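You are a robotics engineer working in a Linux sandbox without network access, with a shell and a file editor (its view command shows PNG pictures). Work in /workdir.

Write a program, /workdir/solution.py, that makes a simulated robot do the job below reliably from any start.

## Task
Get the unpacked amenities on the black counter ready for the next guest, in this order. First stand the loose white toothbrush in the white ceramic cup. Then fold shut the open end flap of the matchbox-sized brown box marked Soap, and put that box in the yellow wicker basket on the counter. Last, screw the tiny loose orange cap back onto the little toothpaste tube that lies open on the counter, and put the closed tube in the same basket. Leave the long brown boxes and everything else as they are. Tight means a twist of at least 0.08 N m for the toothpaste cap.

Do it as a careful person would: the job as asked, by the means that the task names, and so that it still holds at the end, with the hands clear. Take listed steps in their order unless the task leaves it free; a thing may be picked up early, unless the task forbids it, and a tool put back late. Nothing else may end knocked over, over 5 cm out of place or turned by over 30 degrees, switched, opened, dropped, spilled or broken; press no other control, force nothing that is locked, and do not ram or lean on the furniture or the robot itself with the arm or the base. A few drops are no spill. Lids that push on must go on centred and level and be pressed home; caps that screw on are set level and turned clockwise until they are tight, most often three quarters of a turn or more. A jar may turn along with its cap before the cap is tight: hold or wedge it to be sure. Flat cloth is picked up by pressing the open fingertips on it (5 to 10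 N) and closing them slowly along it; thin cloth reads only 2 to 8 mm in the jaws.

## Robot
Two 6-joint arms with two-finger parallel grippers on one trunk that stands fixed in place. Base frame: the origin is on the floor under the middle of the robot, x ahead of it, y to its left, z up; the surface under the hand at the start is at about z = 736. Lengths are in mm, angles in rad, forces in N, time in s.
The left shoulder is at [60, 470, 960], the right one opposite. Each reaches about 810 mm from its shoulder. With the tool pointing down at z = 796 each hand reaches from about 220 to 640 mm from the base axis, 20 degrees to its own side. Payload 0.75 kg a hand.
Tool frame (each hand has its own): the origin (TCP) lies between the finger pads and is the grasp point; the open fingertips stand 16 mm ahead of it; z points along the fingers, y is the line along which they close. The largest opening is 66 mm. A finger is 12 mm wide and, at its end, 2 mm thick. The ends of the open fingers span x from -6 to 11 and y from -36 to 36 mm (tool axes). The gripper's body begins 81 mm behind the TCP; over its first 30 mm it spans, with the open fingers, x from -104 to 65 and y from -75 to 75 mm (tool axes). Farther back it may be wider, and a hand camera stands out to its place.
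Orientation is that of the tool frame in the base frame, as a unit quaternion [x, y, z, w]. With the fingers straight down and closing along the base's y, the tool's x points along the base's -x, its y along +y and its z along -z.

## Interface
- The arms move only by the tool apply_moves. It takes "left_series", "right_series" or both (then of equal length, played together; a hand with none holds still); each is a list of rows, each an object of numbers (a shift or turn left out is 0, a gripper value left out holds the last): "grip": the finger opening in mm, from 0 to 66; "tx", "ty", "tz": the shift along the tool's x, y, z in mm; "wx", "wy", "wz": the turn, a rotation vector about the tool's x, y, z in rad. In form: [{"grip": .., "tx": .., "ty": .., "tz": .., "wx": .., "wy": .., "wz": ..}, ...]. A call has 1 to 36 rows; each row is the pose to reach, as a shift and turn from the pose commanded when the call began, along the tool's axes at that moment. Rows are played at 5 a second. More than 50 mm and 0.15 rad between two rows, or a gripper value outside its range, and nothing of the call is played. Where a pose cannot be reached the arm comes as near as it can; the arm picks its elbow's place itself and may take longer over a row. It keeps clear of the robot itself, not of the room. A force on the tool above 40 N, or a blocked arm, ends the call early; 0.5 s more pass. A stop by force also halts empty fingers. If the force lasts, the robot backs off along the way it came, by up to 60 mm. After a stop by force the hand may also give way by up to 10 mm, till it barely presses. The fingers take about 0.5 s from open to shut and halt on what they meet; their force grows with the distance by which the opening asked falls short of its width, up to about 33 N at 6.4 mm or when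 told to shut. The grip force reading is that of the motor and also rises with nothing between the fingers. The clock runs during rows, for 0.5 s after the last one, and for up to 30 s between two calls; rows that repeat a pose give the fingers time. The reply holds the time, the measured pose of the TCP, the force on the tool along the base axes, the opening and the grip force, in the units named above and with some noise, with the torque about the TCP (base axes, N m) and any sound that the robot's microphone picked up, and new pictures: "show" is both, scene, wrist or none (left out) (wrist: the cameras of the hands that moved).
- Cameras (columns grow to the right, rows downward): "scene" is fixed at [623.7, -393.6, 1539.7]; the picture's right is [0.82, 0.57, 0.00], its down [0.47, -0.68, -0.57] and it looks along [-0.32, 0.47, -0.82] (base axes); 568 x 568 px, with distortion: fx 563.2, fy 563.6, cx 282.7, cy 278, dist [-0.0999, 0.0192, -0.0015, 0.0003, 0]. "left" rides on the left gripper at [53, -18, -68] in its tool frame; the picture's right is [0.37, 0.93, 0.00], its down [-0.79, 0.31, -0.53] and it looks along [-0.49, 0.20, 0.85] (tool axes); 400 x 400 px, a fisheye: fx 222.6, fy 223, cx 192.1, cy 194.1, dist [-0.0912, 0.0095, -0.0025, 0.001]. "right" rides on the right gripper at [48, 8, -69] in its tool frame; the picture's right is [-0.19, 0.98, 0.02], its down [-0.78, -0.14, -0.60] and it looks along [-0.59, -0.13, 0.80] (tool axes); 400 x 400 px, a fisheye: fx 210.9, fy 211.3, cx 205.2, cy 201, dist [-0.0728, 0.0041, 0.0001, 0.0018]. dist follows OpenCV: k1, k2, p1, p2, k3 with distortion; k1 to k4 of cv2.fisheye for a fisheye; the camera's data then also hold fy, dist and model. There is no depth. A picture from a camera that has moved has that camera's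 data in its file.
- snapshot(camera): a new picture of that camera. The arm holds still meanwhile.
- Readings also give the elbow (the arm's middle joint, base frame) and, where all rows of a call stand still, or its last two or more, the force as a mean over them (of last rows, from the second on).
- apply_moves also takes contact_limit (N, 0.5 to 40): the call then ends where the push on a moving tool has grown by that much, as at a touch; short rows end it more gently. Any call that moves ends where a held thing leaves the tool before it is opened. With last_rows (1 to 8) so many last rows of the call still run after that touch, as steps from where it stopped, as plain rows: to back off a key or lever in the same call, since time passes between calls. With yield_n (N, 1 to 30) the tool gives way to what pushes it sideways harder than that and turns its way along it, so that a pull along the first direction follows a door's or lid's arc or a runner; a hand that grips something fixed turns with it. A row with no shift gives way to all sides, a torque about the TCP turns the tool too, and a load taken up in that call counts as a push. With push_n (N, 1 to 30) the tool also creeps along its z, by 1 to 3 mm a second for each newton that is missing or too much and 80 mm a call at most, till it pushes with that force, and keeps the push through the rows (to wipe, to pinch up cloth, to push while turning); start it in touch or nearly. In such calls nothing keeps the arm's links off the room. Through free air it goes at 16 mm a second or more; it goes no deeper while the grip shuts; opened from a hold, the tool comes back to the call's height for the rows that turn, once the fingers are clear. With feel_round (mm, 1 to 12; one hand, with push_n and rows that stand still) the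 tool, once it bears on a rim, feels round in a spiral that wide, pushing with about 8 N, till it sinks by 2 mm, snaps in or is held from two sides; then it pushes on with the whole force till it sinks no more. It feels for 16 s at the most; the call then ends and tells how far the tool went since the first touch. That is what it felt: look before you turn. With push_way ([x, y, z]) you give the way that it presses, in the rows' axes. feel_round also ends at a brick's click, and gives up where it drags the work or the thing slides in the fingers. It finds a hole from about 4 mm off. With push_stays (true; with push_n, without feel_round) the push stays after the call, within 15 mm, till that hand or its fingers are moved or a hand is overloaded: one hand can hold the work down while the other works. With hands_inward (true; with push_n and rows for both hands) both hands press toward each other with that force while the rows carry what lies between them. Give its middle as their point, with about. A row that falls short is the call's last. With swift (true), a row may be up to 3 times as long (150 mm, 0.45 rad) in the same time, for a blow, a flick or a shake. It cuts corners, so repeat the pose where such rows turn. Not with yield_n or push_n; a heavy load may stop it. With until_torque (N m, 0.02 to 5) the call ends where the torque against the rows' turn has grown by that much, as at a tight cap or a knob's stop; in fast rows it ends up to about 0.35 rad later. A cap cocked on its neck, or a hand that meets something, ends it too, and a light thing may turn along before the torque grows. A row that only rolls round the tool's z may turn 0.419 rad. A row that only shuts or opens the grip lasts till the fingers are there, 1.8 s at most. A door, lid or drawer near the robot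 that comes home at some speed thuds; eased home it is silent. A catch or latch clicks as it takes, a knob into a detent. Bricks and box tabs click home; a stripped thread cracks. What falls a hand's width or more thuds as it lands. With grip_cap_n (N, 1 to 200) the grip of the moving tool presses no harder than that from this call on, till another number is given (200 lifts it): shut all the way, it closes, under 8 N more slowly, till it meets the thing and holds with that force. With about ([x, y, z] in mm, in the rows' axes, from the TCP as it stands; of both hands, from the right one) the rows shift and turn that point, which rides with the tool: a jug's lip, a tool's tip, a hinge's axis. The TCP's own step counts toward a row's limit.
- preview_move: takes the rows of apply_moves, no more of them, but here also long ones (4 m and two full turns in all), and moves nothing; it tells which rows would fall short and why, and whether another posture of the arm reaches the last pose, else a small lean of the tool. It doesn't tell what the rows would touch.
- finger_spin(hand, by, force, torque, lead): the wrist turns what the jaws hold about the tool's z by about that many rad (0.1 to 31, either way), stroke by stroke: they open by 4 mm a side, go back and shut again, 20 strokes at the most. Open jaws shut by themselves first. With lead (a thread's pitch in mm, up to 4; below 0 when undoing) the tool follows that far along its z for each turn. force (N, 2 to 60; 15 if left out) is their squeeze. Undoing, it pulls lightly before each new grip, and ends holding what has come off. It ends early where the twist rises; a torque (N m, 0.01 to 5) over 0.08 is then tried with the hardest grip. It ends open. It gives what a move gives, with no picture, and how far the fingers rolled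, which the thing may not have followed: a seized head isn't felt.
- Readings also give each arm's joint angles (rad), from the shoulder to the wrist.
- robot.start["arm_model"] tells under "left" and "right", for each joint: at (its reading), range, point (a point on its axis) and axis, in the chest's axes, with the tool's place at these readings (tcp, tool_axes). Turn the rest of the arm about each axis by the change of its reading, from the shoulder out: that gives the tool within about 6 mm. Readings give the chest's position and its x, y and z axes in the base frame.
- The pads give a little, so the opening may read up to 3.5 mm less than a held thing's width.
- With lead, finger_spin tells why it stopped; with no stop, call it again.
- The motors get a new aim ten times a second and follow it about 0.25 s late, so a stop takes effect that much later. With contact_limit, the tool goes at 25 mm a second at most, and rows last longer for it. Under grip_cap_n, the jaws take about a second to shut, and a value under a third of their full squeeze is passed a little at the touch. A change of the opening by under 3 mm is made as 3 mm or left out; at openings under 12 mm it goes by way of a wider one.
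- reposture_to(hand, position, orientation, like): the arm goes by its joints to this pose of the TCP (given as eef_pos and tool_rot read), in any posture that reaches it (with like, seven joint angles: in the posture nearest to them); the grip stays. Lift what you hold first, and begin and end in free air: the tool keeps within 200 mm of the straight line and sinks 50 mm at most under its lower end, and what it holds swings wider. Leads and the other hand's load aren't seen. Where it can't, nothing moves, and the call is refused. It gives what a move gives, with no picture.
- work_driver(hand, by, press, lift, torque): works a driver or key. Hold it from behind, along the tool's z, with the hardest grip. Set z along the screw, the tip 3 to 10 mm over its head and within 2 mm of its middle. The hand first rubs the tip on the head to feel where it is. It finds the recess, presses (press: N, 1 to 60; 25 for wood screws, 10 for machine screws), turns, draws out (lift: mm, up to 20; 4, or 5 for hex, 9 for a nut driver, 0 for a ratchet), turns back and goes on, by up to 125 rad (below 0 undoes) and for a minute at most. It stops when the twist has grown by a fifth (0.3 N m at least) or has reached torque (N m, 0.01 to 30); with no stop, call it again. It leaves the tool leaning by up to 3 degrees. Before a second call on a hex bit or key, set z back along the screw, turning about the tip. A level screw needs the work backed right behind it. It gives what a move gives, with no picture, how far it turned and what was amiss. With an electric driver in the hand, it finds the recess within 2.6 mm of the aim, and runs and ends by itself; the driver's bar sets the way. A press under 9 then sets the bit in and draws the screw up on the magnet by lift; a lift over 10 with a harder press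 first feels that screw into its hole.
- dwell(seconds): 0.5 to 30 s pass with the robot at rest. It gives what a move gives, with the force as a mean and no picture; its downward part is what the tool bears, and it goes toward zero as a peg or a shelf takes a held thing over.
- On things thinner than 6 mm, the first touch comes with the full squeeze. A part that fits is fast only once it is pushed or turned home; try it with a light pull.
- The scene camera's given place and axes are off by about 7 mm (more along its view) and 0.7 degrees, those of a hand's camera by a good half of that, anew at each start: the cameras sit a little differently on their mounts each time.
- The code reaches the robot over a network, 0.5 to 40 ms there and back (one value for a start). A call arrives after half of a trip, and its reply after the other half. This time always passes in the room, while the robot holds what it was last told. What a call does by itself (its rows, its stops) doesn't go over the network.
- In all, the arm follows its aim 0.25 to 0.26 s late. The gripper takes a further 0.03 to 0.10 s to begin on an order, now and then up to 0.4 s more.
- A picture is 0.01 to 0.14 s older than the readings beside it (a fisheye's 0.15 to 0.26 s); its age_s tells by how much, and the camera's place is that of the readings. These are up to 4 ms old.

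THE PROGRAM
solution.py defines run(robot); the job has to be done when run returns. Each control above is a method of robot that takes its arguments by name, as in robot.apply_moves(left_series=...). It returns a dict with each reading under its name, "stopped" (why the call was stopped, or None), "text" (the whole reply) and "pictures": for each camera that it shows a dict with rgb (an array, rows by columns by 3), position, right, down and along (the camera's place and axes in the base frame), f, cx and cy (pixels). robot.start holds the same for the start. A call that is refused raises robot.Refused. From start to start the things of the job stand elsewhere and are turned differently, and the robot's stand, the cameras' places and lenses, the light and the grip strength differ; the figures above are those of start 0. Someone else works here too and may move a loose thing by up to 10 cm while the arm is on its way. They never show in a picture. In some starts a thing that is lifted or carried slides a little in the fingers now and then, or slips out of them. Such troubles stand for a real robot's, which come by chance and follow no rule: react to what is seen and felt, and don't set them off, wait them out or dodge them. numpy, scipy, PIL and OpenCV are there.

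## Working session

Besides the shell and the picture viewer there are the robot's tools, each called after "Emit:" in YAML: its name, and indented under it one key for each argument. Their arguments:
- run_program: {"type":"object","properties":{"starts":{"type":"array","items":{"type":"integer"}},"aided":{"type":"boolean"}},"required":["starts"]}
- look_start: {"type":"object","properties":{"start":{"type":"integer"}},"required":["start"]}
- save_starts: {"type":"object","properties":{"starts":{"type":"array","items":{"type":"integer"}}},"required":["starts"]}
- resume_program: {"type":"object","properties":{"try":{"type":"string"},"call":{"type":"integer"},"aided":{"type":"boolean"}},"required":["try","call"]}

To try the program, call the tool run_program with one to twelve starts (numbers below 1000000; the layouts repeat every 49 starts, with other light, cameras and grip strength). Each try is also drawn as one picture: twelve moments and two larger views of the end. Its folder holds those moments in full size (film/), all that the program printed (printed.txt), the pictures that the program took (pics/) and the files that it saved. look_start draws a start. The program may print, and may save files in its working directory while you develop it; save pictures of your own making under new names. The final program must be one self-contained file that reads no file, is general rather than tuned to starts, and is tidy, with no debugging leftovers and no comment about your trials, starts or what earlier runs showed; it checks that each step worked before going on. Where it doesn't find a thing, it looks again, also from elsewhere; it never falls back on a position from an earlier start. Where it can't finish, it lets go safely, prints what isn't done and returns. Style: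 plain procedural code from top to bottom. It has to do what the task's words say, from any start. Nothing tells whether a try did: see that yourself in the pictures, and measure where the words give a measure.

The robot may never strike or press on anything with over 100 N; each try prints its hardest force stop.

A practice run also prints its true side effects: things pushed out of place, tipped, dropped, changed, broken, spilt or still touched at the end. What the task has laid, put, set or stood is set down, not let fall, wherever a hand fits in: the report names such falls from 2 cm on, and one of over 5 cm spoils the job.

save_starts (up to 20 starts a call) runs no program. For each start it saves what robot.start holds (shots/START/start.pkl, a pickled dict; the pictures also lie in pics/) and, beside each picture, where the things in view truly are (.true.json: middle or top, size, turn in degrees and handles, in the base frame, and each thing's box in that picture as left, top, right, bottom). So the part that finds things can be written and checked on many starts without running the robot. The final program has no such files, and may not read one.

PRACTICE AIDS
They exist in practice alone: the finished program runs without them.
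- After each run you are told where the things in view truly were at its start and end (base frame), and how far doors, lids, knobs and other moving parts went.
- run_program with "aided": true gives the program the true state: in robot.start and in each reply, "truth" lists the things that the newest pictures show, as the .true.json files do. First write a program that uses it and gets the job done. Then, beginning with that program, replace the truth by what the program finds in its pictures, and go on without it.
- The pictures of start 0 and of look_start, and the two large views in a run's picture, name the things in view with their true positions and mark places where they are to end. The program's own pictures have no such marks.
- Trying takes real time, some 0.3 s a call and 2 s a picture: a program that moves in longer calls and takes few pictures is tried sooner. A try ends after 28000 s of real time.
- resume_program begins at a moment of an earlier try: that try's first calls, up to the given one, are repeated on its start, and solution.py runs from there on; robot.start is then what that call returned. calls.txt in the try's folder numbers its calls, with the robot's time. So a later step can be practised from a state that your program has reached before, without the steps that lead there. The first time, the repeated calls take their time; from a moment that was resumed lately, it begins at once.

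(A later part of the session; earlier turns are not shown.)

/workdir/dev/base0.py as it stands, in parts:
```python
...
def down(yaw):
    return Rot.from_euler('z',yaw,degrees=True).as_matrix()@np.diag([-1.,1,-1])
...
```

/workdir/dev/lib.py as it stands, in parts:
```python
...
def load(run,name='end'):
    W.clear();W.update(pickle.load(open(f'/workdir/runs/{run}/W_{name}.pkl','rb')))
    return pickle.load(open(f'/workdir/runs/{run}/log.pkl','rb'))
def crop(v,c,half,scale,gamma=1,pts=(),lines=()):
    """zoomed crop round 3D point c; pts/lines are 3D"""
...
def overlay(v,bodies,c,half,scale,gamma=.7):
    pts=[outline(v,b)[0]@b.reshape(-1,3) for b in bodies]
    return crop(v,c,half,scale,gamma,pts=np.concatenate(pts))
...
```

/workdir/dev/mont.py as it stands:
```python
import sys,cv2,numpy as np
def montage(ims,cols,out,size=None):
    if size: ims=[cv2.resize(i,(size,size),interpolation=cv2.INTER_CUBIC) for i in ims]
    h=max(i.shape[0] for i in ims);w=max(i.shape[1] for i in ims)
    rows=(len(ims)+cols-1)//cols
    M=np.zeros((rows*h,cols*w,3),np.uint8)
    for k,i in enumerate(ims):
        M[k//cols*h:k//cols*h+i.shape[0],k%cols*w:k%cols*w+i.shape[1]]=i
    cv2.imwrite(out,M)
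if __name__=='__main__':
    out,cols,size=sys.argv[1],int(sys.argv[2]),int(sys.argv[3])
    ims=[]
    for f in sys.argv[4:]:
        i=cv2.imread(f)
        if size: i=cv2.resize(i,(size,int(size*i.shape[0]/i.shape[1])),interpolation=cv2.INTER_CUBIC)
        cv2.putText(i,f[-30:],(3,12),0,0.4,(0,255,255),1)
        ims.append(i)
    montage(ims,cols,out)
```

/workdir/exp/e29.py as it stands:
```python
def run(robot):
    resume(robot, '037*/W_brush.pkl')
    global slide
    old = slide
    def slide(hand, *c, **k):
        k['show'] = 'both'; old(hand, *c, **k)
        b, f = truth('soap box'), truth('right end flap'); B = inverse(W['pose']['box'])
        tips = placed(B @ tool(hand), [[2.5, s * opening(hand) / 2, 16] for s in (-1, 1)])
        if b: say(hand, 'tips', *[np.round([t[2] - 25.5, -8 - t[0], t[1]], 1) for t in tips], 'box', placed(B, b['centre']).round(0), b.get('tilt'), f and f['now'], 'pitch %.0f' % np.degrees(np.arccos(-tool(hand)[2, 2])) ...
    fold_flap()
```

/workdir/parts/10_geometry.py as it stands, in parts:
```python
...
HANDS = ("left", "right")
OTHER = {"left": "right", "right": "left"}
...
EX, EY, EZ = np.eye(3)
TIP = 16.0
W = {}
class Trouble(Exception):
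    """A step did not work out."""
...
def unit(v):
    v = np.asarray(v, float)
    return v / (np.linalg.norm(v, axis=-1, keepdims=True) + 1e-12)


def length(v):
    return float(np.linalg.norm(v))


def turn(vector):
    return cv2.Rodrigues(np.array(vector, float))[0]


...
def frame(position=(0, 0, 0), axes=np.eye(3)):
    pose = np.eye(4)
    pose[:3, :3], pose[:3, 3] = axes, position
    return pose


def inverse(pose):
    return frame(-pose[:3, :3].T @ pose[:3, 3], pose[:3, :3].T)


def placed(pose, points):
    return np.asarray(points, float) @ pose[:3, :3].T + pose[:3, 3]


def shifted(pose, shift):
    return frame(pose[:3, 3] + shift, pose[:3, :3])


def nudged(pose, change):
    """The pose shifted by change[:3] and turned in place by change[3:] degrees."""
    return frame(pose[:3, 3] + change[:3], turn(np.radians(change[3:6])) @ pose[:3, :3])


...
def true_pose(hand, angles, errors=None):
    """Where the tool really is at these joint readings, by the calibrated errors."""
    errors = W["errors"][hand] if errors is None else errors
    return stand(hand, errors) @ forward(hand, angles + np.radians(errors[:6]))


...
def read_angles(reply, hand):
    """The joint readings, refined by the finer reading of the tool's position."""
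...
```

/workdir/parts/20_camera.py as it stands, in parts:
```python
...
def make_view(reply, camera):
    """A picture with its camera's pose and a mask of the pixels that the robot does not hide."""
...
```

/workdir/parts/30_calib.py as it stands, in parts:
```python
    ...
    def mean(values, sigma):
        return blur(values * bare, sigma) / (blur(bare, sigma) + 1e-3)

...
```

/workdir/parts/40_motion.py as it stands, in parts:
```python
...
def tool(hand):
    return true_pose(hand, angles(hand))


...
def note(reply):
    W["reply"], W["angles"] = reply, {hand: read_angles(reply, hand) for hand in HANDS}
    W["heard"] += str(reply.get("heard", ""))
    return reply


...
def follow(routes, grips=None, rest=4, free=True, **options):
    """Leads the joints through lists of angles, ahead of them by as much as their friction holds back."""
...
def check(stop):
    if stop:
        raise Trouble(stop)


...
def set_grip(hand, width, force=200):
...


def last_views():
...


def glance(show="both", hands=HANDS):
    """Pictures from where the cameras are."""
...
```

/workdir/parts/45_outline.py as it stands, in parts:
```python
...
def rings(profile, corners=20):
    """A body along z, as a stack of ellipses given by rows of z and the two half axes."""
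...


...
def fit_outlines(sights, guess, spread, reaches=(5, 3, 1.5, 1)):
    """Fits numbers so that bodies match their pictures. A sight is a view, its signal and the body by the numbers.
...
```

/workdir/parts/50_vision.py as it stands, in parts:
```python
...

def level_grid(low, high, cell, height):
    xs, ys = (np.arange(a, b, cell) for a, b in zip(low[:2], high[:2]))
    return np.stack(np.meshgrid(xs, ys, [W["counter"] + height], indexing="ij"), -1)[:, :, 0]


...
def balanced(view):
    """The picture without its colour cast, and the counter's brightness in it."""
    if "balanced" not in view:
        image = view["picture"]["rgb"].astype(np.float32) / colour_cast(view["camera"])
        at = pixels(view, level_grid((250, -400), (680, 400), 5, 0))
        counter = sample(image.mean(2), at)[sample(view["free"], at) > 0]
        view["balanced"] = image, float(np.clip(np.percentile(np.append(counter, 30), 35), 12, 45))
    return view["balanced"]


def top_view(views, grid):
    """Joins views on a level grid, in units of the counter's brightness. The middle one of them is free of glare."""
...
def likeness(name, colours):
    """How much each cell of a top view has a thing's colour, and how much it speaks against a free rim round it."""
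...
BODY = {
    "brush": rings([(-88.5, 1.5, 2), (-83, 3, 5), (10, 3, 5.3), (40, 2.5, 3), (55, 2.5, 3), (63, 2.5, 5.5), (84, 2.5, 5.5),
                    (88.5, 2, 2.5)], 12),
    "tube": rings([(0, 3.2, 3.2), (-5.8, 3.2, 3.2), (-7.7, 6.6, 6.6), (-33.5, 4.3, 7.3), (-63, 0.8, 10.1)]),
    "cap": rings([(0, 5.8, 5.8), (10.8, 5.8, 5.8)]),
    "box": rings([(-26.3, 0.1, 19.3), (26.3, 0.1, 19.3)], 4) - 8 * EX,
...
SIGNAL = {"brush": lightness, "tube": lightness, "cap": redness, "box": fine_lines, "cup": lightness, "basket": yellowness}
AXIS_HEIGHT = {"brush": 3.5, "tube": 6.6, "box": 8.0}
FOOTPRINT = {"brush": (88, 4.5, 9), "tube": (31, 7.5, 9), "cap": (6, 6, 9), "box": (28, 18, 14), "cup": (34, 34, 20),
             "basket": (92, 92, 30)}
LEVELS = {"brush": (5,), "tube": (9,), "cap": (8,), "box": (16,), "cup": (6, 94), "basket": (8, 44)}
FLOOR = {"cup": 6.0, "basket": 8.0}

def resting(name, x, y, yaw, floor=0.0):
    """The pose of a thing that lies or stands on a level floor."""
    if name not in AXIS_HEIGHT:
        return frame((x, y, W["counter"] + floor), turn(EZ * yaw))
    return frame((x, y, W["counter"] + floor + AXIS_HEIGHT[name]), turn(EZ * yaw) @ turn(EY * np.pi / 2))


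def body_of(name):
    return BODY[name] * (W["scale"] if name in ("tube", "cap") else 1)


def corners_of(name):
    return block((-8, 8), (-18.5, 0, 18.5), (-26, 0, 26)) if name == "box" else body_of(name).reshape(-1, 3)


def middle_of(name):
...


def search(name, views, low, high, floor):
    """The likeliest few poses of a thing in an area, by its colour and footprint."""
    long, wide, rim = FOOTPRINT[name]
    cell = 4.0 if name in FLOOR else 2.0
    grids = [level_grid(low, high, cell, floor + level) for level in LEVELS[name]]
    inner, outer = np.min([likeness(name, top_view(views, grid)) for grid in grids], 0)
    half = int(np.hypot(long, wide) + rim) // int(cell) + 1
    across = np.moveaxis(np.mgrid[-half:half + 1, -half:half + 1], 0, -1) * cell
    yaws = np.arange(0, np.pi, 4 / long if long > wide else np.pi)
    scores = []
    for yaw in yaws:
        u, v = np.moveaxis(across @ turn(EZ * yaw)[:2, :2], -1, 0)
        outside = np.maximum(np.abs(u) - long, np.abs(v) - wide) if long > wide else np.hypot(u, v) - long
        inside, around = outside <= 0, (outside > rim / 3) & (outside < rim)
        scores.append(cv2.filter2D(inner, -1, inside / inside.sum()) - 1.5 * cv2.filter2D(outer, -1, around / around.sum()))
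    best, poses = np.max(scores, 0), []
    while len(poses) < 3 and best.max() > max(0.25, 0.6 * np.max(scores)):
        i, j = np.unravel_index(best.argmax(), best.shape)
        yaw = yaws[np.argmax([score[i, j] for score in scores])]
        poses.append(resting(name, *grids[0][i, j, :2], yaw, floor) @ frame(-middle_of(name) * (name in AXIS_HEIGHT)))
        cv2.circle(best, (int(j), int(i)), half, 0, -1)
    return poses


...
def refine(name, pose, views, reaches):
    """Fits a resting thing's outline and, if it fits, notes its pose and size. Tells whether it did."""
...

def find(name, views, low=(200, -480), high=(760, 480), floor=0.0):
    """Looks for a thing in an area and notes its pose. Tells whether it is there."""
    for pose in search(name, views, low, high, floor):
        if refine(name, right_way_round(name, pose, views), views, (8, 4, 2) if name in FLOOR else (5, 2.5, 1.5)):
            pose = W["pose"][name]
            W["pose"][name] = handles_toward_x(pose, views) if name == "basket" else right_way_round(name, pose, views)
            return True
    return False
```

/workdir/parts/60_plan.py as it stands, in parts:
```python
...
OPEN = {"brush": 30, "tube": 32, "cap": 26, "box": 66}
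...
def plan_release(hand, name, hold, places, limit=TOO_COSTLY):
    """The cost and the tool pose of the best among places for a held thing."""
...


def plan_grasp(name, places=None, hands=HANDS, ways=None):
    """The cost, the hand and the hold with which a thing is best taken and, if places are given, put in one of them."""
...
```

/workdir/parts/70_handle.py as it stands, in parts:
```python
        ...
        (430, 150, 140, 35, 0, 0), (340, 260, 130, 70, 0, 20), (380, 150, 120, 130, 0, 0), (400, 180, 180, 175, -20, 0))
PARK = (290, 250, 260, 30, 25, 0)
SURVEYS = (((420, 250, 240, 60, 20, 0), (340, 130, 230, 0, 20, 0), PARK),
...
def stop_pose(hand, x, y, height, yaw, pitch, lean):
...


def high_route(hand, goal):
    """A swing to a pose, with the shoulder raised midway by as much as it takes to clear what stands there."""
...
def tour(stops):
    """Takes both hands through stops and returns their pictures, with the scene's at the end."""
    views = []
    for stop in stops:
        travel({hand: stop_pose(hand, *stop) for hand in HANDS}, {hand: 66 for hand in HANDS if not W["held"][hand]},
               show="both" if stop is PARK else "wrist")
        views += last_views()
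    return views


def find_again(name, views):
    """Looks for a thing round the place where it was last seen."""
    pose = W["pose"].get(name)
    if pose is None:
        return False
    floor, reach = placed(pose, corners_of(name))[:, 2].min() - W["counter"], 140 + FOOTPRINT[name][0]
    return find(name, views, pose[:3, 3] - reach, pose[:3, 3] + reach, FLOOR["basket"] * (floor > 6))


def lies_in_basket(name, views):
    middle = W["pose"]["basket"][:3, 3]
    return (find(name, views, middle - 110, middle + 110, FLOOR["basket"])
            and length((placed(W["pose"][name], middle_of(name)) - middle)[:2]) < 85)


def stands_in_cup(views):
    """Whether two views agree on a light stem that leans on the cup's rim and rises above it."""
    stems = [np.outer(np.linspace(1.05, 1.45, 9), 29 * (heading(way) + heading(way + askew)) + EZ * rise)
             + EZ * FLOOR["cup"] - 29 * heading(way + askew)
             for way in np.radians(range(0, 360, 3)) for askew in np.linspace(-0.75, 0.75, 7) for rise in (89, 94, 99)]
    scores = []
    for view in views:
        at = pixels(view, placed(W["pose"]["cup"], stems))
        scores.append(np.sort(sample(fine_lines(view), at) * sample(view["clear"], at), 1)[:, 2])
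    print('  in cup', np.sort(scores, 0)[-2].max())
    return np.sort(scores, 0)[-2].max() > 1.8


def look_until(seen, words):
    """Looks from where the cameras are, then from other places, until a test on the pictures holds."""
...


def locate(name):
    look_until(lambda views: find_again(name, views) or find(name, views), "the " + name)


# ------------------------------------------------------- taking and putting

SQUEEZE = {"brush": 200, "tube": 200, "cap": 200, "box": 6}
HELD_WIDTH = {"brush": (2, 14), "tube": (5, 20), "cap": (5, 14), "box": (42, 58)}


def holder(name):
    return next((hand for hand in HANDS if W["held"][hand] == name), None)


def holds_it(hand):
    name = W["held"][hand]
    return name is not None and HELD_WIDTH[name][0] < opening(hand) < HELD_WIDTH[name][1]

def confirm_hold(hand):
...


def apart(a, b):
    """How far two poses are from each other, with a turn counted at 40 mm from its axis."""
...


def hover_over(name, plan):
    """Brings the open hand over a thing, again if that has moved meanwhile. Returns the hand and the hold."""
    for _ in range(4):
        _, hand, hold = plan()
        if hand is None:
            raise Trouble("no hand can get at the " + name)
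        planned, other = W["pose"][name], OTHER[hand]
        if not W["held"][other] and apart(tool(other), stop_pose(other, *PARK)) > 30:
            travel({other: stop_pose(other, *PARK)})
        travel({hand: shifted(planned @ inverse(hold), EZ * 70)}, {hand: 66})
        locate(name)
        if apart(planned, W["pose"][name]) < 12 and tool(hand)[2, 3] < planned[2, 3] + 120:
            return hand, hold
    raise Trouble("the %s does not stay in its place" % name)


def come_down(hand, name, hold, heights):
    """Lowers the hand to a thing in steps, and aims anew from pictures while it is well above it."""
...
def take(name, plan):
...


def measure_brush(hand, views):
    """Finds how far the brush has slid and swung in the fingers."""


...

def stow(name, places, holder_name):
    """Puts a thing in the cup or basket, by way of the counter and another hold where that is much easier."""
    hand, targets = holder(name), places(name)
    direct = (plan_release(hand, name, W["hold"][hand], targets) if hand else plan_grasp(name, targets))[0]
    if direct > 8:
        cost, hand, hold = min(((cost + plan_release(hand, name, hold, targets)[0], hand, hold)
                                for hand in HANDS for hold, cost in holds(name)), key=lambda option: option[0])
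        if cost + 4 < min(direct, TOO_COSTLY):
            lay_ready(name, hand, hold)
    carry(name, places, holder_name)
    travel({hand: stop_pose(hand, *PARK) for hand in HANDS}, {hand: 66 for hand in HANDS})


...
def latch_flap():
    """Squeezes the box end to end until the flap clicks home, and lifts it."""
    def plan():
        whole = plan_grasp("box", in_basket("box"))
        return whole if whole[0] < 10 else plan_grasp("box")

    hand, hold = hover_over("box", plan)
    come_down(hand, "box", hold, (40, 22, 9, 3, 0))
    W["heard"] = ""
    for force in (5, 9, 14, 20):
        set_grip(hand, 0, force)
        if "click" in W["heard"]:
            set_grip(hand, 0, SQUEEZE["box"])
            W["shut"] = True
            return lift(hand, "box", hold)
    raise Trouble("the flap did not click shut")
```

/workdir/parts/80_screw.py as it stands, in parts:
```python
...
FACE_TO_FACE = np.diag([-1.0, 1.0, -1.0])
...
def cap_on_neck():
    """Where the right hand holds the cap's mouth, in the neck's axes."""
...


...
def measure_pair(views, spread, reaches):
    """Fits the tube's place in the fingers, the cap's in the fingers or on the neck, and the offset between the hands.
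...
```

```bash
cd /workdir; for f in dev/o.sh dev/o2.sh dev/p.py dev/t5.py dev/pk.py dev/h.py dev/lib.py; do echo "== $f"; cat $f; done; ls runs | tail -15; du -sh runs; df -h /workdir | tail -1
```

```text
== dev/o.sh
#!/bin/bash
cd /workdir; n=${1:-$(ls runs | tail -1 | cut -c1-3)}
for d in runs/${n}*; do echo "== $d"; grep -av '^$' $d/printed.txt | grep -av KEEP | grep -av '^    ' | grep -av '^Traceback' | sed 's/File ".*solution.py", //' | cut -c1-${2:-220}; done
== dev/o2.sh
#!/bin/bash
cd /workdir; n=${1:-$(ls runs | tail -1 | cut -c1-3)}
for d in runs/${n}*; do echo "== $d"; grep -av '^$' $d/printed.txt | grep -av KEEP | python3 -c "
import sys,re
o=''
for l in sys.stdin:
    l=re.sub(r'\[ +','[',re.sub(r' +',' ',l.rstrip()))
    if l.startswith(' creep'): o+=l[6:]
    else:
        if o: print(o); o=''
        print(l[:240])
"; done
== dev/p.py
# usage: p.py run first last [cams] [size] [half]: montage of the program's pictures
exec(open('/workdir/dev/lib.py').read())
run=sys.argv[1];L=load(run);a,b=int(sys.argv[2]),int(sys.argv[3])
cams=sys.argv[4] if len(sys.argv)>4 else 'lr';size=int(sys.argv[5]) if len(sys.argv)>5 else 200;half=float(sys.argv[6]) if len(sys.argv)>6 else 130
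ims=[]
for i,(_,k,r) in enumerate(L):
    if a<=i<=b:
        for c in r['pictures']:
            if c[0] in cams:
                v=make_view(r,c)
                im=crop(v,[310,330],230,size/460,.7) if c=='scene' else crop(v,placed(v['hands'][c][0],[0,0,20]) if half<200 else [200,200],half,size/2/half,.7)
                cv2.putText(im,'%d%s'%(i,c[0]),(3,12),0,.45,(0,255,255));ims.append(im)
montage(ims,min(len(ims),1000//size),'/tmp/a.png')
== dev/t5.py
# t5.py run first last : overlays of pair pictures with final holds
exec(open('/workdir/dev/lib.py').read())
ims=[];L=load(sys.argv[1])
for i in range(int(sys.argv[2]),min(len(L),int(sys.argv[3])+1)):
    for c in L[i][2]['pictures']:
        if c=='scene':continue
        v=make_view(L[i][2],c);v=dict(v,clear=v['framed'])
        B=[placed(shifted(v['hands'][h][0]@W['hold'][h],W['between']*((h=='right')-(v['camera']=='right'))),body_of(n)) for h,n in (('left','tube'),('right','cap'))]
        if c=='left' and length(B[0][0,0]-B[1][0,0])>100: continue
        im=overlay(v,B,B[1][0].mean(0),50,1.66);cv2.putText(im,'%d%s'%(i,c[0]),(3,12),0,.45,(0,255,255));ims.append(im)
montage(ims[:24],6,'/tmp/a.png')
== dev/pk.py
exec(open('/workdir/dev/lib.py').read())
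L=load(sys.argv[1]);A=aims(L)
for i in range(int(sys.argv[2]),int(sys.argv[3])+1):
    W['heard']='';note(L[i][2]);n=neck()
    if i==int(sys.argv[2]): n0=n;q0=angles('right')
    print(i,cap_on_neck().round(1),'L',(inverse(n0)@n)[:3,3].round(1),'q',((angles('right')-q0)*1e3).astype(int)[:5],'u-q',((backward('right',A[i]['right'])-angles('right'))*1e3).astype(int)[:5],'F%.0f'%(n[:3,2]@L[i][2]['right_wrist_force']))
== dev/h.py
# h.py run name first last: true pose of a thing per picture call, in the nearest tool's axes
exec(open('/workdir/dev/lib.py').read())
L=load(sys.argv[1]);name=sys.argv[2]
for i,(_,k,r) in enumerate(L):
    t=truth(r,name)
    if t and r['pictures'] and int(sys.argv[3])<=i<=int(sys.argv[4]):
        P={h:true_pose(h,read_angles(r,h)) for h in HANDS};h=min(HANDS,key=lambda h:length(P[h][:3,3]-t['centre']))
        print(i,np.array(t['centre']).astype(int),t['yaw'],t.get('tilt'),h[0],placed(inverse(P[h]),t['centre']).round(0),r[h+'_opening'])
== dev/lib.py
import glob,pickle,sys,time,json,os
for f in sorted(glob.glob('/workdir/parts/*.py')): exec(compile(open(f).read(),f,'exec'))
sys.path.insert(0,'/workdir/dev')
from mont import montage
np.set_printoptions(suppress=True,linewidth=200,precision=2)
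def offline(start):
    W.clear();W['arm']={h:read_arm(start,h) for h in HANDS};W['errors']={'left':np.zeros(len(ARM_SPREAD)),'right':np.zeros(len(ARM_SPREAD)),'scene':np.zeros(6)};W['counter']=736.;W['reply']=start
def truth(r,name):
    for t in r['truth']:
        if t['name']==name and 'centre' in t: return t
def aims(L):
    A={h:read_pose(L[0][2],h) for h in HANDS};out=[]
    for n,k,r in L:
        for h in HANDS:
            if h+'_series' in k and n=='apply_moves':
                w=k[h+'_series'][-1];v=[w.get(a,0) for a in ROW_KEYS];A[h]=read_pose(r,h) if r['stopped'] else A[h]@frame(v[:3],turn(v[3:]))
        out.append(dict(A))
    return out
def load(run,name='end'):
    W.clear();W.update(pickle.load(open(f'/workdir/runs/{run}/W_{name}.pkl','rb')))
    return pickle.load(open(f'/workdir/runs/{run}/log.pkl','rb'))
def crop(v,c,half,scale,gamma=1,pts=(),lines=()):
    """zoomed crop round 3D point c; pts/lines are 3D"""
    u=pixels(v,np.array(c,float)) if len(c)==3 else np.array(c,float);n=int(2*half*scale)
    M=np.array([[scale,0,n/2-scale*u[0]],[0,scale,n/2-scale*u[1]]])
    im=cv2.warpAffine(v['picture']['rgb'][...,::-1].copy(),M,(n,n),flags=cv2.INTER_CUBIC)
    im=(255*(im/255.)**gamma).astype(np.uint8)
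    f=lambda P:np.round((pixels(v,np.array(P,float))-u)*scale+n/2).astype(np.int32)
    for p in (f(pts) if len(pts) else ()):cv2.circle(im,tuple(map(int,p)),1,(0,0,255),-1)
    for l in lines:cv2.polylines(im,[f(l)],False,(0,255,0),1)
    return im
def allviews(L,n=None):
    return [dict(make_view(r,c),i=i) for i,(_,_,r) in enumerate(L[:n]) for c in r['pictures'] if 'time_s' in r]
def show(t): return (255*np.clip(t[...,::-1]/6,0,1)**.7).astype(np.uint8)
def jac(h,q):
    P=forward(h,q);return np.array([np.r_[(forward(h,q+s)[:3,3]-P[:3,3])/1000,turn_of(forward(h,q+s)[:3,:3]@P[:3,:3].T)]*1e5 for s in np.eye(6)*1e-5]).T
def taus(r,h):
    return jac(h,read_angles(r,h)).T@np.r_[r.get(h+'_mean force',r[h+'_wrist_force']),r[h+'_wrist_torque']]
def overlay(v,bodies,c,half,scale,gamma=.7):
    pts=[outline(v,b)[0]@b.reshape(-1,3) for b in bodies]
    return crop(v,c,half,scale,gamma,pts=np.concatenate(pts))
COL=[(255,0,0),(0,160,0),(0,0,255),(200,0,200),(0,170,220),(180,180,0),(0,0,0),(120,120,120)]
def plot(Y,w=1000,h=260,lo=None,hi=None):
    Y=np.array(Y,float);lo=Y.min() if lo is None else lo;hi=Y.max() if hi is None else hi;im=np.full((h,w,3),255,np.uint8)
    cv2.line(im,(0,int((hi)/(hi-lo)*(h-1))),(w,int((hi)/(hi-lo)*(h-1))),(220,220,220))
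    for k,y in enumerate(Y.T):cv2.polylines(im,[np.c_[np.linspace(0,w-1,len(y)),(hi-y)/(hi-lo)*(h-1)].astype(np.int32)],False,COL[k%8],1,cv2.LINE_AA)
    cv2.putText(im,'%.2f..%.2f'%(lo,hi),(3,12),0,.4,(0,0,0));return im
032_start14
033_start2
033_start7
033_start8
033_start9
034_start2
035_start8
036_start2
037_start10
037_start12
037_start13
037_start15
037_start16
037_start5
038_start5
6.6G	runs
/dev/vda        252G  8.0G   74G  10% /
```

```bash
cd /workdir && cat > dev/shape.py <<'EOF'
exec(open('/workdir/dev/lib.py').read())
def pair_views(L):
    out=[]
    for i,(n,k,r) in enumerate(L):
        if 'left' in r['pictures'] and 'right' in r['pictures'] and 'time_s' in r and 5<r['right_opening']<14 and r['left_opening']<20:
            P={h:true_pose(h,read_angles(r,h)) for h in HANDS}
            if length(P['left'][:3,3]-P['right'][:3,3])<110: out.append(i)
    return out
def shapes(s):
    cap=rings([(0,s[0],s[0]),(s[1],s[0],s[0]),(s[1]+.3,s[2],s[2]),(s[3],s[4],s[4])])
    tube=rings([(0,s[5],s[5]),(-s[6],s[5],s[5]),(-s[7],s[8],s[8]),(-33.5,s[9],s[10]),(-63,0.8,10.1)])
    return {'cap':cap,'tube':tube}
S0=np.array([5.8,2,5.4,10.6,5.3, 3.2,5.8,7.7,6.6,4.3,7.3])
if __name__=='__main__':
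  ims=[]
  for run in sys.argv[1:]:
    L=load(run);idx=pair_views(L)[:4]
    if len(idx)<4: print(run,'none');continue
    views=[make_view(L[i][2],c) for i in idx for c in HANDS]
    W['hold']['right']=frame((1.3,0,TIP+1.8),FACE_TO_FACE);W['held']={'left':'tube','right':'cap'};W['heard']='';note(L[idx[-1]][2])
    measure_pair(views,3,(8,5,3,2,1))
    def held(x):
        return {'tube':W["hold"]["left"] @ nudged(frame(-23 * EZ), np.append(x[:5], 0)) @ frame(23 * EZ),'cap':nudged(W["hold"]["right"], np.array([*x[5:8], 0, x[8], 0]))}
    def sight(view,name,hand):
        across = (hand == "right") - (view["camera"] == "right")
        return dict(view, clear=view["framed"]), SIGNAL[name](view), lambda x: placed(shifted(view["hands"][hand][0] @ held(x)[name], (W["between"] + x[9:12]) * across), shapes(S0+x[12:])[name]*W['scale'])
    sights=[sight(view,name,hand) for name,hand in (('tube','left'),('cap','right')) for view in views]
    x,sup=fit_outlines(sights,np.zeros(23),np.r_[1,.5,2,2,4,2,.3,2,2,1,1,1,np.full(11,.7)],(2,1.5,1,1))
    print(run,'%.3f'%W['scale'],x[:12].round(1),'\n    ',(S0+x[12:]).round(2),np.mean(sup).round(2))
    for k in (0,1):
        B=[sights[k][2](x),sights[8+k][2](x)]
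        ims.append(crop(sights[k][0],(B[0][0].mean(0)+B[1][0].mean(0))/2,62 if k==0 else 45,250/124 if k==0 else 250/90,.7))
        ims.append(overlay(sights[k][0],B,(B[0][0].mean(0)+B[1][0].mean(0))/2,62 if k==0 else 45,250/124 if k==0 else 250/90))
  montage([cv2.resize(i,(250,250)) for i in ims[:12]],4,'/tmp/a.png')
EOF
time python3 dev/shape.py 037_start12 037_start13 037_start15 037_start16 033_start7 033_start8 033_start9 032_start14 032_start3 032_start4 032_start6 2>&1 | grep -v '  fit'
```

```text
037_start12 1.041 [-0.4 -0.1  0.2  0.1  0.3  0.4  0.2 -1.   0.5 -0.1  1.1 -0.3] 
     [ 5.88  1.99  5.99 10.56  5.72  2.94  5.57  7.92  6.13  5.84  6.81] 0.89
037_start13 1.029 [-1.1  0.1 -0.1  0.1  0.3  0.3  0.1 -0.6  1.1  0.1  1.5  0.3] 
     [ 5.84  2.36  5.87 10.67  5.87  2.86  5.55  7.78  6.18  4.89  7.1 ] 0.87
037_start15 1.046 [-0.1 -0.2  0.4  0.1  0.8  1.2  0.2 -2.2 -1.  -0.2  2.  -0.9] 
     [ 5.72  1.66  5.72 10.28  5.34  2.82  5.73  8.    6.05  6.71  6.6 ] 0.88
037_start16 1.043 [-0.5  0.1  0.2 -0.2  0.2  0.5  0.  -1.2  0.6  0.2  1.7 -0.5] 
     [ 5.68  1.96  6.14 10.59  5.72  2.84  5.41  7.71  5.96  4.61  6.74] 0.88
033_start7 0.939 [-0.3 -0.1  0.3 -0.2 -1.4  0.1  0.  -0.4  0.4  0.   0.8  0.2] 
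     [ 5.92  1.59  6.16 10.87  5.65  3.1   6.07  8.16  6.35  5.16  7.08] 0.86
033_start8 0.960 [-0.4 -0.2  0.2  0.2  0.4  0.3  0.1 -0.4  0.5  0.   0.9  0.1] 
     [ 5.63  2.08  5.61 10.94  5.49  2.75  5.58  7.77  5.92  5.26  6.77] 0.87
033_start9 1.077 [-0.5  0.2  0.2  0.2  0.6  0.3  0.3 -1.4 -0.9 -0.   1.8 -0.6] 
     [ 5.97  1.87  6.24 11.1   5.53  3.02  5.96  7.8   6.12  5.39  7.43] 0.81
032_start14 1.080 [ 0.2 -0.4  0.3  0.6  1.3  0.3 -0.3 -0.4 -2.3  0.5  0.4  0.8] 
     [6.02 1.74 6.1  9.88 5.45 2.88 5.46 7.52 5.85 4.35 6.7 ] 0.83
Traceback (most recent call last):
  File "/workdir/dev/shape.py", line 17, in <module>
    L=load(run);idx=pair_views(L)[:4]
  File "<string>", line 20, in load
FileNotFoundError: [Errno 2] No such file or directory: '/workdir/runs/032_start3/W_end.pkl'
real	0m22.748s
user	0m41.431s
sys	0m0.478s
```

View /tmp/a.png

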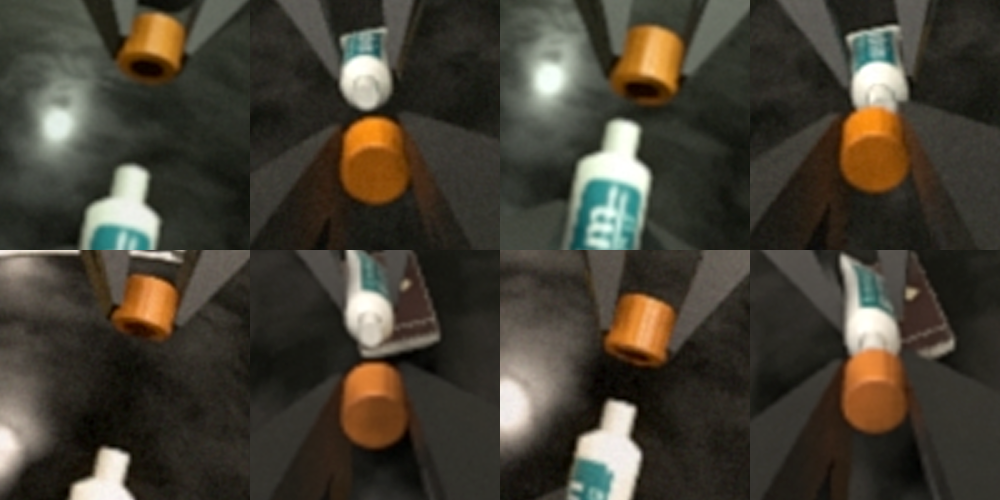

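```bash
cd /workdir && ls runs | tr '\n' ' ' | cut -c500-; python3 - <<'EOF'
s=open('dev/shape.py').read()
s=s.replace("print(run,'%.3f'%W['scale'],x[:12].round(1),","c0=cap_on_neck();c1=(inverse(shifted(tool('left')@held(x)['tube'],-W['between']-x[9:12]))@tool('right')@held(x)['cap'])[:3,3]\n    print(run,'%.3f'%W['scale'],(c1-c0).round(1),held(x)['cap'][:3,3].round(1),(W['between']+x[9:12]).round(1),")
open('dev/shape.py','w').write(s)
EOF
python3 dev/shape.py 037_start12 037_start16 033_start7 037_start13 037_start15 033_start8 033_start9 032_start14 2>&1 | grep -v '  fit'
```

```text
tart7 033_start8 033_start9 034_start2 035_start8 036_start2 037_start10 037_start12 037_start13 037_start15 037_start16 037_start5 038_start5 
037_start12 1.041 [-0.4  0.3 -0.2] [ 1.3 -0.1 16.8] [-0.   0.6 -0.6] 
     [ 5.88  1.99  5.99 10.56  5.72  2.94  5.57  7.92  6.13  5.84  6.81] 0.89
037_start16 1.043 [-0.5  0.1 -0.7] [ 1.8  0.1 18.1] [-1.2 -0.7  0.8] 
     [ 5.68  1.96  6.14 10.59  5.72  2.84  5.41  7.71  5.96  4.61  6.74] 0.88
033_start7 0.939 [ 0.5 -0.  -0.4] [ 3.9  0.4 16.3] [-1.  -2.  -1.9] 
     [ 5.92  1.59  6.16 10.87  5.65  3.1   6.07  8.16  6.35  5.16  7.08] 0.86
037_start13 1.029 [-0.4  0.2 -0.5] [ 0.9  0.5 18. ] [-1.  -0.9  0.6] 
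     [ 5.84  2.36  5.87 10.67  5.87  2.86  5.55  7.78  6.18  4.89  7.1 ] 0.87
037_start15 1.046 [-1.6  0.3 -0.3] [ 1.7  0.  16.2] [-0.7 -0.7 -0.6] 
     [ 5.72  1.66  5.72 10.28  5.34  2.82  5.73  8.    6.05  6.71  6.6 ] 0.88
033_start8 0.960 [-0.6  0.5 -0.5] [-1.7  0.1 16.2] [-0.9  0.6  0.7] 
     [ 5.63  2.08  5.61 10.94  5.49  2.75  5.58  7.77  5.92  5.26  6.77] 0.87
033_start9 1.077 [-0.6  0.3 -0.7] [ 4.   0.5 21.5] [-2.3 -1.7 -2.5] 
     [ 5.97  1.87  6.24 11.1   5.53  3.02  5.96  7.8   6.12  5.39  7.43] 0.81
032_start14 1.080 [-1.8  0.8  0.1] [-1.9  0.3 20. ] [-1.3  0.3 -0.4] 
     [6.02 1.74 6.1  9.88 5.45 2.88 5.46 7.52 5.85 4.35 6.7 ] 0.83
```

View /tmp/a.png

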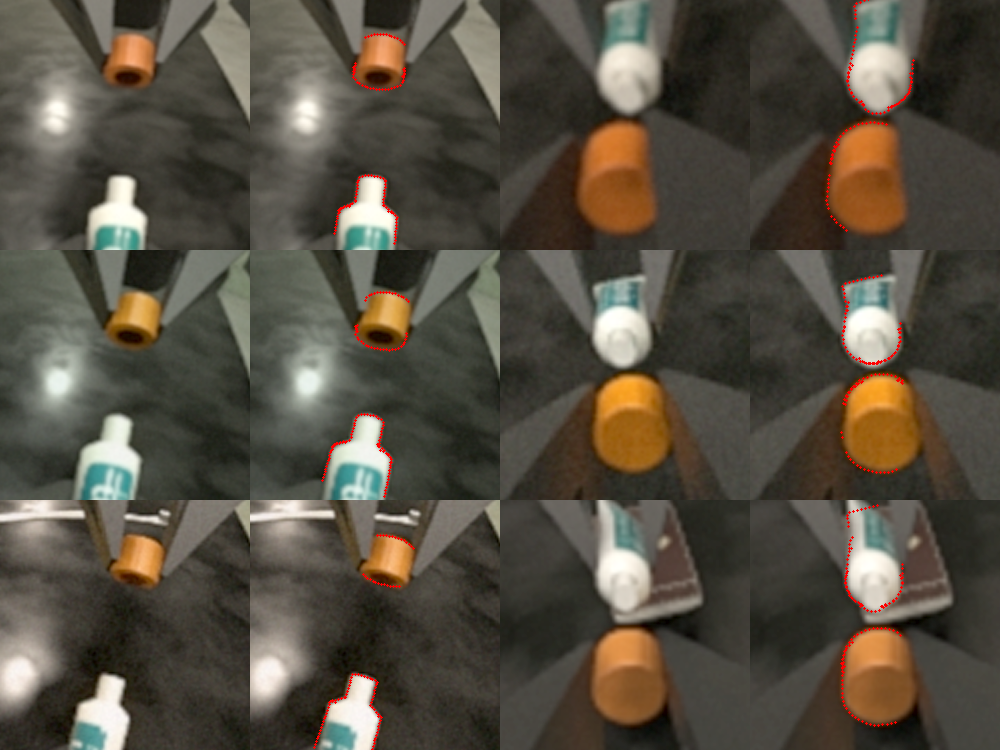

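```bash
cd /workdir && cp -r parts /tmp/parts_ctx4 && python3 - <<'EOF'
import re
def sub(path, old, new):
    s=open(path).read(); assert s.count(old)==1,(path,old,s.count(old)); open(path,'w').write(s.replace(old,new))
def func(path, name, new):
    s=open(path).read()
    m=re.search(r'^def %s\(.*?(?=^\S)'%name, s+'X', re.S|re.M) if False else None
    a=s.index('def %s('%name); m=re.search(r'\n\n\n|\Z', s[a:]); b=a+m.end()
    open(path,'w').write(s[:a]+(new.strip('\n')+'\n\n\n' if new.strip() else '')+s[b:])
open('dev/ed.py','w').write('''import re
def sub(path, old, new):
    path='/workdir/parts/'+[f for f in __import__('os').listdir('/workdir/parts') if f.startswith(str(path))][0]
    s=open(path).read(); assert s.count(old)==1,(path,old,s.count(old)); open(path,'w').write(s.replace(old,new))
def func(name, new):
    import glob
    for path in glob.glob('/workdir/parts/*.py'):
        s=open(path).read()
        if '\\ndef %s('%name in s:
            a=s.index('\\ndef %s('%name)+1; m=re.search(r'\\n\\n\\n|\\Z', s[a:]); b=a+m.end()
            open(path,'w').write(s[:a]+(new.strip('\\n')+'\\n\\n\\n' if new.strip() else '')+s[b:]); return
    raise Exception('no '+name)
''')
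EOF
python3 - <<'EOF'
exec(open('/workdir/dev/ed.py').read())
sub(50,'''rings([(0, 3.2, 3.2), (-5.8, 3.2, 3.2), (-7.7, 6.6, 6.6), (-33.5, 4.3, 7.3), (-63, 0.8, 10.1)])''','''rings([(0, 2.9, 2.9), (-5.7, 2.9, 2.9), (-7.8, 6.1, 6.1), (-33.5, 5.1, 7.0), (-63, 0.8, 10.1)])''')
sub(50,'rings([(0, 5.8, 5.8), (10.8, 5.8, 5.8)])','rings([(0, 5.9, 5.9), (10.6, 5.6, 5.6)])')
func('resting','''
def resting(name, x, y, yaw, floor=0.0):
    """The pose of a thing that lies or stands on a level floor."""
    if name not in AXIS_HEIGHT:
        return frame((x, y, W["counter"] + floor), turn(EZ * yaw))
    return frame((x, y, W["counter"] + floor + AXIS_HEIGHT[name]), turn(EZ * yaw) @ turn(EY * np.pi / 2))


def floor_at(name, points):
    """How high over the counter a thing would rest at these places."""
    if name in FLOOR or "basket" not in W["pose"]:
        return 0 * points[..., 0]
    return FLOOR["basket"] * (np.linalg.norm(points[..., :2] - W["pose"]["basket"][:2, 3], axis=-1) < 85)
''')
sub(50,'def search(name, views, low, high, floor):','def search(name, views, low, high):')
sub(50,'''    grids = [level_grid(low, high, cell, floor + level) for level in LEVELS[name]]
    inner, outer = np.min([likeness(name, top_view(views, grid)) for grid in grids], 0)
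''','''    grid = level_grid(low, high, cell)
    floor = floor_at(name, grid)
    inner, outer = np.min([likeness(name, top_view(views, grid + EZ * (floor[..., None] + level))) for level in LEVELS[name]], 0)
''')
sub(50,'*grids[0][i, j, :2], yaw, floor)','*grid[i, j, :2], yaw, floor[i, j])')
sub(50,'def level_grid(low, high, cell, height):','def level_grid(low, high, cell):')
sub(50,'[W["counter"] + height], indexing','[W["counter"]], indexing')
sub(50,'(680, 400), 5, 0))','(680, 400), 5))')
sub(50,'high=(760, 480), floor=0.0):','high=(760, 480)):')
sub(50,'search(name, views, low, high, floor):\n        if','search(name, views, low, high):\n        if')
sub(70,'PARK = (290, 250, 260, 30, 25, 0)','PARK = (300, 250, 260, 33, 34, 0)')
func('find_again','''
def find_again(name, views):
    """Looks for a thing round the place where it was last seen."""
    pose, reach = W["pose"].get(name), 140 + FOOTPRINT[name][0]
    return pose is not None and (find(name, views, pose[:3, 3] - reach, pose[:3, 3] + reach)
                                 or refine(name, pose, views, (5, 2.5, 1.5)))
''')
func('lies_in_basket','''
def lies_in_basket(name, views):
    return (find_again("basket", views) and find_again(name, views)
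            and floor_at(name, placed(W["pose"][name], middle_of(name))) > 0)
''')
sub(70,'''    stems = [np.outer''','''    if not find_again("cup", views):
        return False
    stems = [np.outer''')
func('hover_over','''
def moved(name, before):
    """How far a thing's ends are from where they were at an earlier pose."""
    ends = middle_of(name) + np.outer((-30, 30), EZ)
    return np.linalg.norm(placed(before, ends) - placed(W["pose"][name], ends), axis=1).max()


def hover(name, plan, leeway):
    """Brings a hand over a thing as a plan says, anew if that thing has moved meanwhile. Returns the hand and the plan's aim."""
    for _ in range(4):
        hand, above, aim = plan()
        planned, other = W["pose"][name], OTHER[hand]
        if not W["held"][other] and apart(tool(other), stop_pose(other, *PARK)) > 30:
            travel({other: stop_pose(other, *PARK)})
        travel({hand: above})
        locate(name)
        if moved(name, planned) < leeway:
            if apart(tool(hand), above) > 30:
                travel({hand: above})
            return hand, aim
        take_stock(last_views())
    raise Trouble("the %s does not stay in its place" % name)


def hover_over(name, grasp_plan):
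    """Brings the open hand over a thing. Returns the hand and the hold."""
    def plan():
        _, hand, hold = grasp_plan()
        if hand is None:
            raise Trouble("no hand can get at the " + name)
        return hand, shifted(W["pose"][name] @ inverse(hold), EZ * 70), hold

    return hover(name, plan, 10)
''')
func('locate','''
def locate(name):
    look_until(lambda views: find_again(name, views) or find(name, views), "the " + name)


def take_stock(views):
    """Looks for all things that are not held. Returns the names of those that were found."""
    return [name for name in BODY if not holder(name) and find_again(name, views)]


def need(*names):
    """Makes sure of where these things are."""
    found = take_stock(glance())
    for name in names:
        if name not in found and not holder(name):
            locate(name)
''')
func('travel','''
def travel(goals, **options):
    """Swings hands to poses: empty ones open, full ones checked for their load."""
    routes = {hand: high_route(hand, goal) for hand, goal in goals.items()}
    check(follow(routes, {hand: 66 for hand in goals if not W["held"][hand]}, **options))
    for hand in HANDS:
        if W["held"][hand]:
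            confirm_hold(hand)


def park(hands=HANDS):
    travel({hand: stop_pose(hand, *PARK) for hand in hands})
''')
sub(70,'''        travel({hand: stop_pose(hand, *stop) for hand in HANDS}, {hand: 66 for hand in HANDS if not W["held"][hand]},
               show="both" if stop is PARK else "wrist")''','''        travel({hand: stop_pose(hand, *stop) for hand in HANDS}, show="both" if stop is PARK else "wrist")''')
sub(70,'            travel({other: stop_pose(other, *PARK)})','            park([other])')
func('measure_brush','')
func('put','''
def put(name, places, vessel=None):
    """Sets a held thing down in the best of its places, after a last look at the cup or basket that takes it."""
    def plan():
        _, pose = plan_release(hand, name, W["hold"][hand], places(name))
        if pose is None:
            raise Trouble("the %s hand cannot set the %s down" % (hand, name))
        way = (pose @ W["hold"][hand])[:3, 2] * 120 if vessel == "cup" else EZ * 75
        return hand, shifted(pose, way), (pose, way)

    hand = holder(name)
    if vessel:
        _, (goal, up) = hover(vessel, plan, 4)
    else:
        _, above, (goal, up) = plan()
        travel({hand: above})
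    slide(hand, shifted(goal, unit(up) * 12), step=10)
    slide(hand, goal, step=4)
    confirm_hold(hand)
    W["held"][hand], W["pose"][name] = None, goal @ W["hold"][hand]
    set_grip(hand, OPEN[name])
    back = goal @ frame(-70 * EZ) if vessel == "cup" else goal
    slide(hand, back, shifted(back, EZ * 70))
''')
func('carry','''
def carry(name, places, vessel=None):
    if not holder(name):
        take(name, lambda: plan_grasp(name, places(name)))
    put(name, places, vessel)
''')
sub(70,'def stow(name, places, holder_name):','def stow(name, places, vessel):')
sub(70,'''    carry(name, places, holder_name)
    travel({hand: stop_pose(hand, *PARK) for hand in HANDS}, {hand: 66 for hand in HANDS})''','''    carry(name, places, vessel)
    park()''')
func('fold_flap','''
# Stages of folding: the wiping fingertip's place beyond and above the hinge, the other one's height over the box,
# the width of the jaws, and how far the hand presses down.
WIPE = ((-1, 20, 11, 38, 0), (-1, 12, 3, 38, 0), (-1, 9, 0, 38, 2.5), (3, 8, 0, 42, 2.5), (7.5, 5, 0, 46, 2.5),
        (8, 1, 0, 46, 0.5), (7, -5, 1.5, 46, 0), (3.5, -10, 1.5, 46, 0))


def fold_flap():
    """Wipes the flap down with one finger, while the other keeps the box from sliding and tipping."""
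    hand, hold = hover_over("box", lambda: plan_grasp("box"))
    come_down(hand, "box", hold, (50, 38))
    W["heard"] = ""
    for out, above, guard, width, press in WIPE:
        wiper = frame((-8 - above, 0, 25.5 + out), turn(EY * np.arcsin((guard - above) / width)))
        pose = shifted(W["pose"]["box"] @ wiper @ frame((-5, 0, -width / 2)) @ inverse(hold), -EZ * press)
        slide(hand, pose, step=3, grip=width, rest=3, free=guard > 2)
    away = shifted(pose, W["pose"]["box"][:3, 2] * 5)
    slide(hand, shifted(away, EZ * 3), shifted(away, EZ * 50), step=6)
    W["folded"] = True
''')
sub(70,'''    W["heard"] = ""
    for force''','''    for force''')
EOF
cat dev/t6.py
```

```text
exec(open('/workdir/dev/lib.py').read())
ims=[]
for run in sys.argv[1:]:
    L=load(run);A=aims(L)
    for h in HANDS:
        Q=np.array([read_angles(r,h) for _,_,r in L]);U=np.array([backward(h,a[h]) for a in A])
        # direction at the end of each call from the last distinct rows
        rows=[]
        for i in range(1,len(L)):
            k=L[i][1]
            if h+'_series' not in k: continue
            P=[backward(h,A[i-1][h]@frame([w.get(a,0) for a in ROW_KEYS[:3]],turn([w.get(a,0) for a in ROW_KEYS[3:]]))) for w in k[h+'_series']]
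            P=np.array([U[i-1]]+P);D=np.diff(P,axis=0);D=D[np.abs(D).max(1)>1e-4]
            if not len(D) or len(k[h+'_series'])-len(D)<3: continue
            way=np.where((np.abs(Q[i]-Q[i-1])>0.004)&(np.sign(D[-1])==np.sign(Q[i]-Q[i-1])),np.sign(D[-1]),np.nan)
            rows.append(np.r_[i,way,(U[i]-Q[i])*1000])
        R=np.array(rows);w=R[:,1:7];a=R[:,7:]
        p=np.array([np.median(a[w[:,j]==1,j]) for j in range(6)]);m=np.array([np.median(a[w[:,j]==-1,j]) for j in range(6)])
        res=a-(p+m)/2-w*(p-m)/2
        ac=[np.nanmean(res[1:,j]*res[:-1,j])/np.nanmean(res[:,j]**2) for j in range(6)]
        print(run,h[0],'stic',((p-m)/2).round(1),'sag',((p+m)/2).round(1),'sd',np.nanstd(res,0).round(1),'ac',np.round(ac,1))
        S=np.array([2.2,18,6,1.8,3.6,2.3]);G=np.array([0.3,-6.5,1.2,-1,-1.5,0])
        res=a-G-w*S;ok=np.isfinite(res[:,:5]).all(1)
        C=np.array([jac(h,Q[int(i)])@np.nan_to_num(r) for i,r in zip(R[ok,0],res[ok])]);ims.append(C)
        print('     cart',ok.sum(),C.mean(0).round(1),C.std(0).round(1))
C=np.concatenate(ims);print(np.percentile(np.linalg.norm(C[:,:3],axis=1),[10,25,50,75,90]),np.percentile(np.linalg.norm(C[:,3:],axis=1),[10,25,50,75,90,100]))
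```

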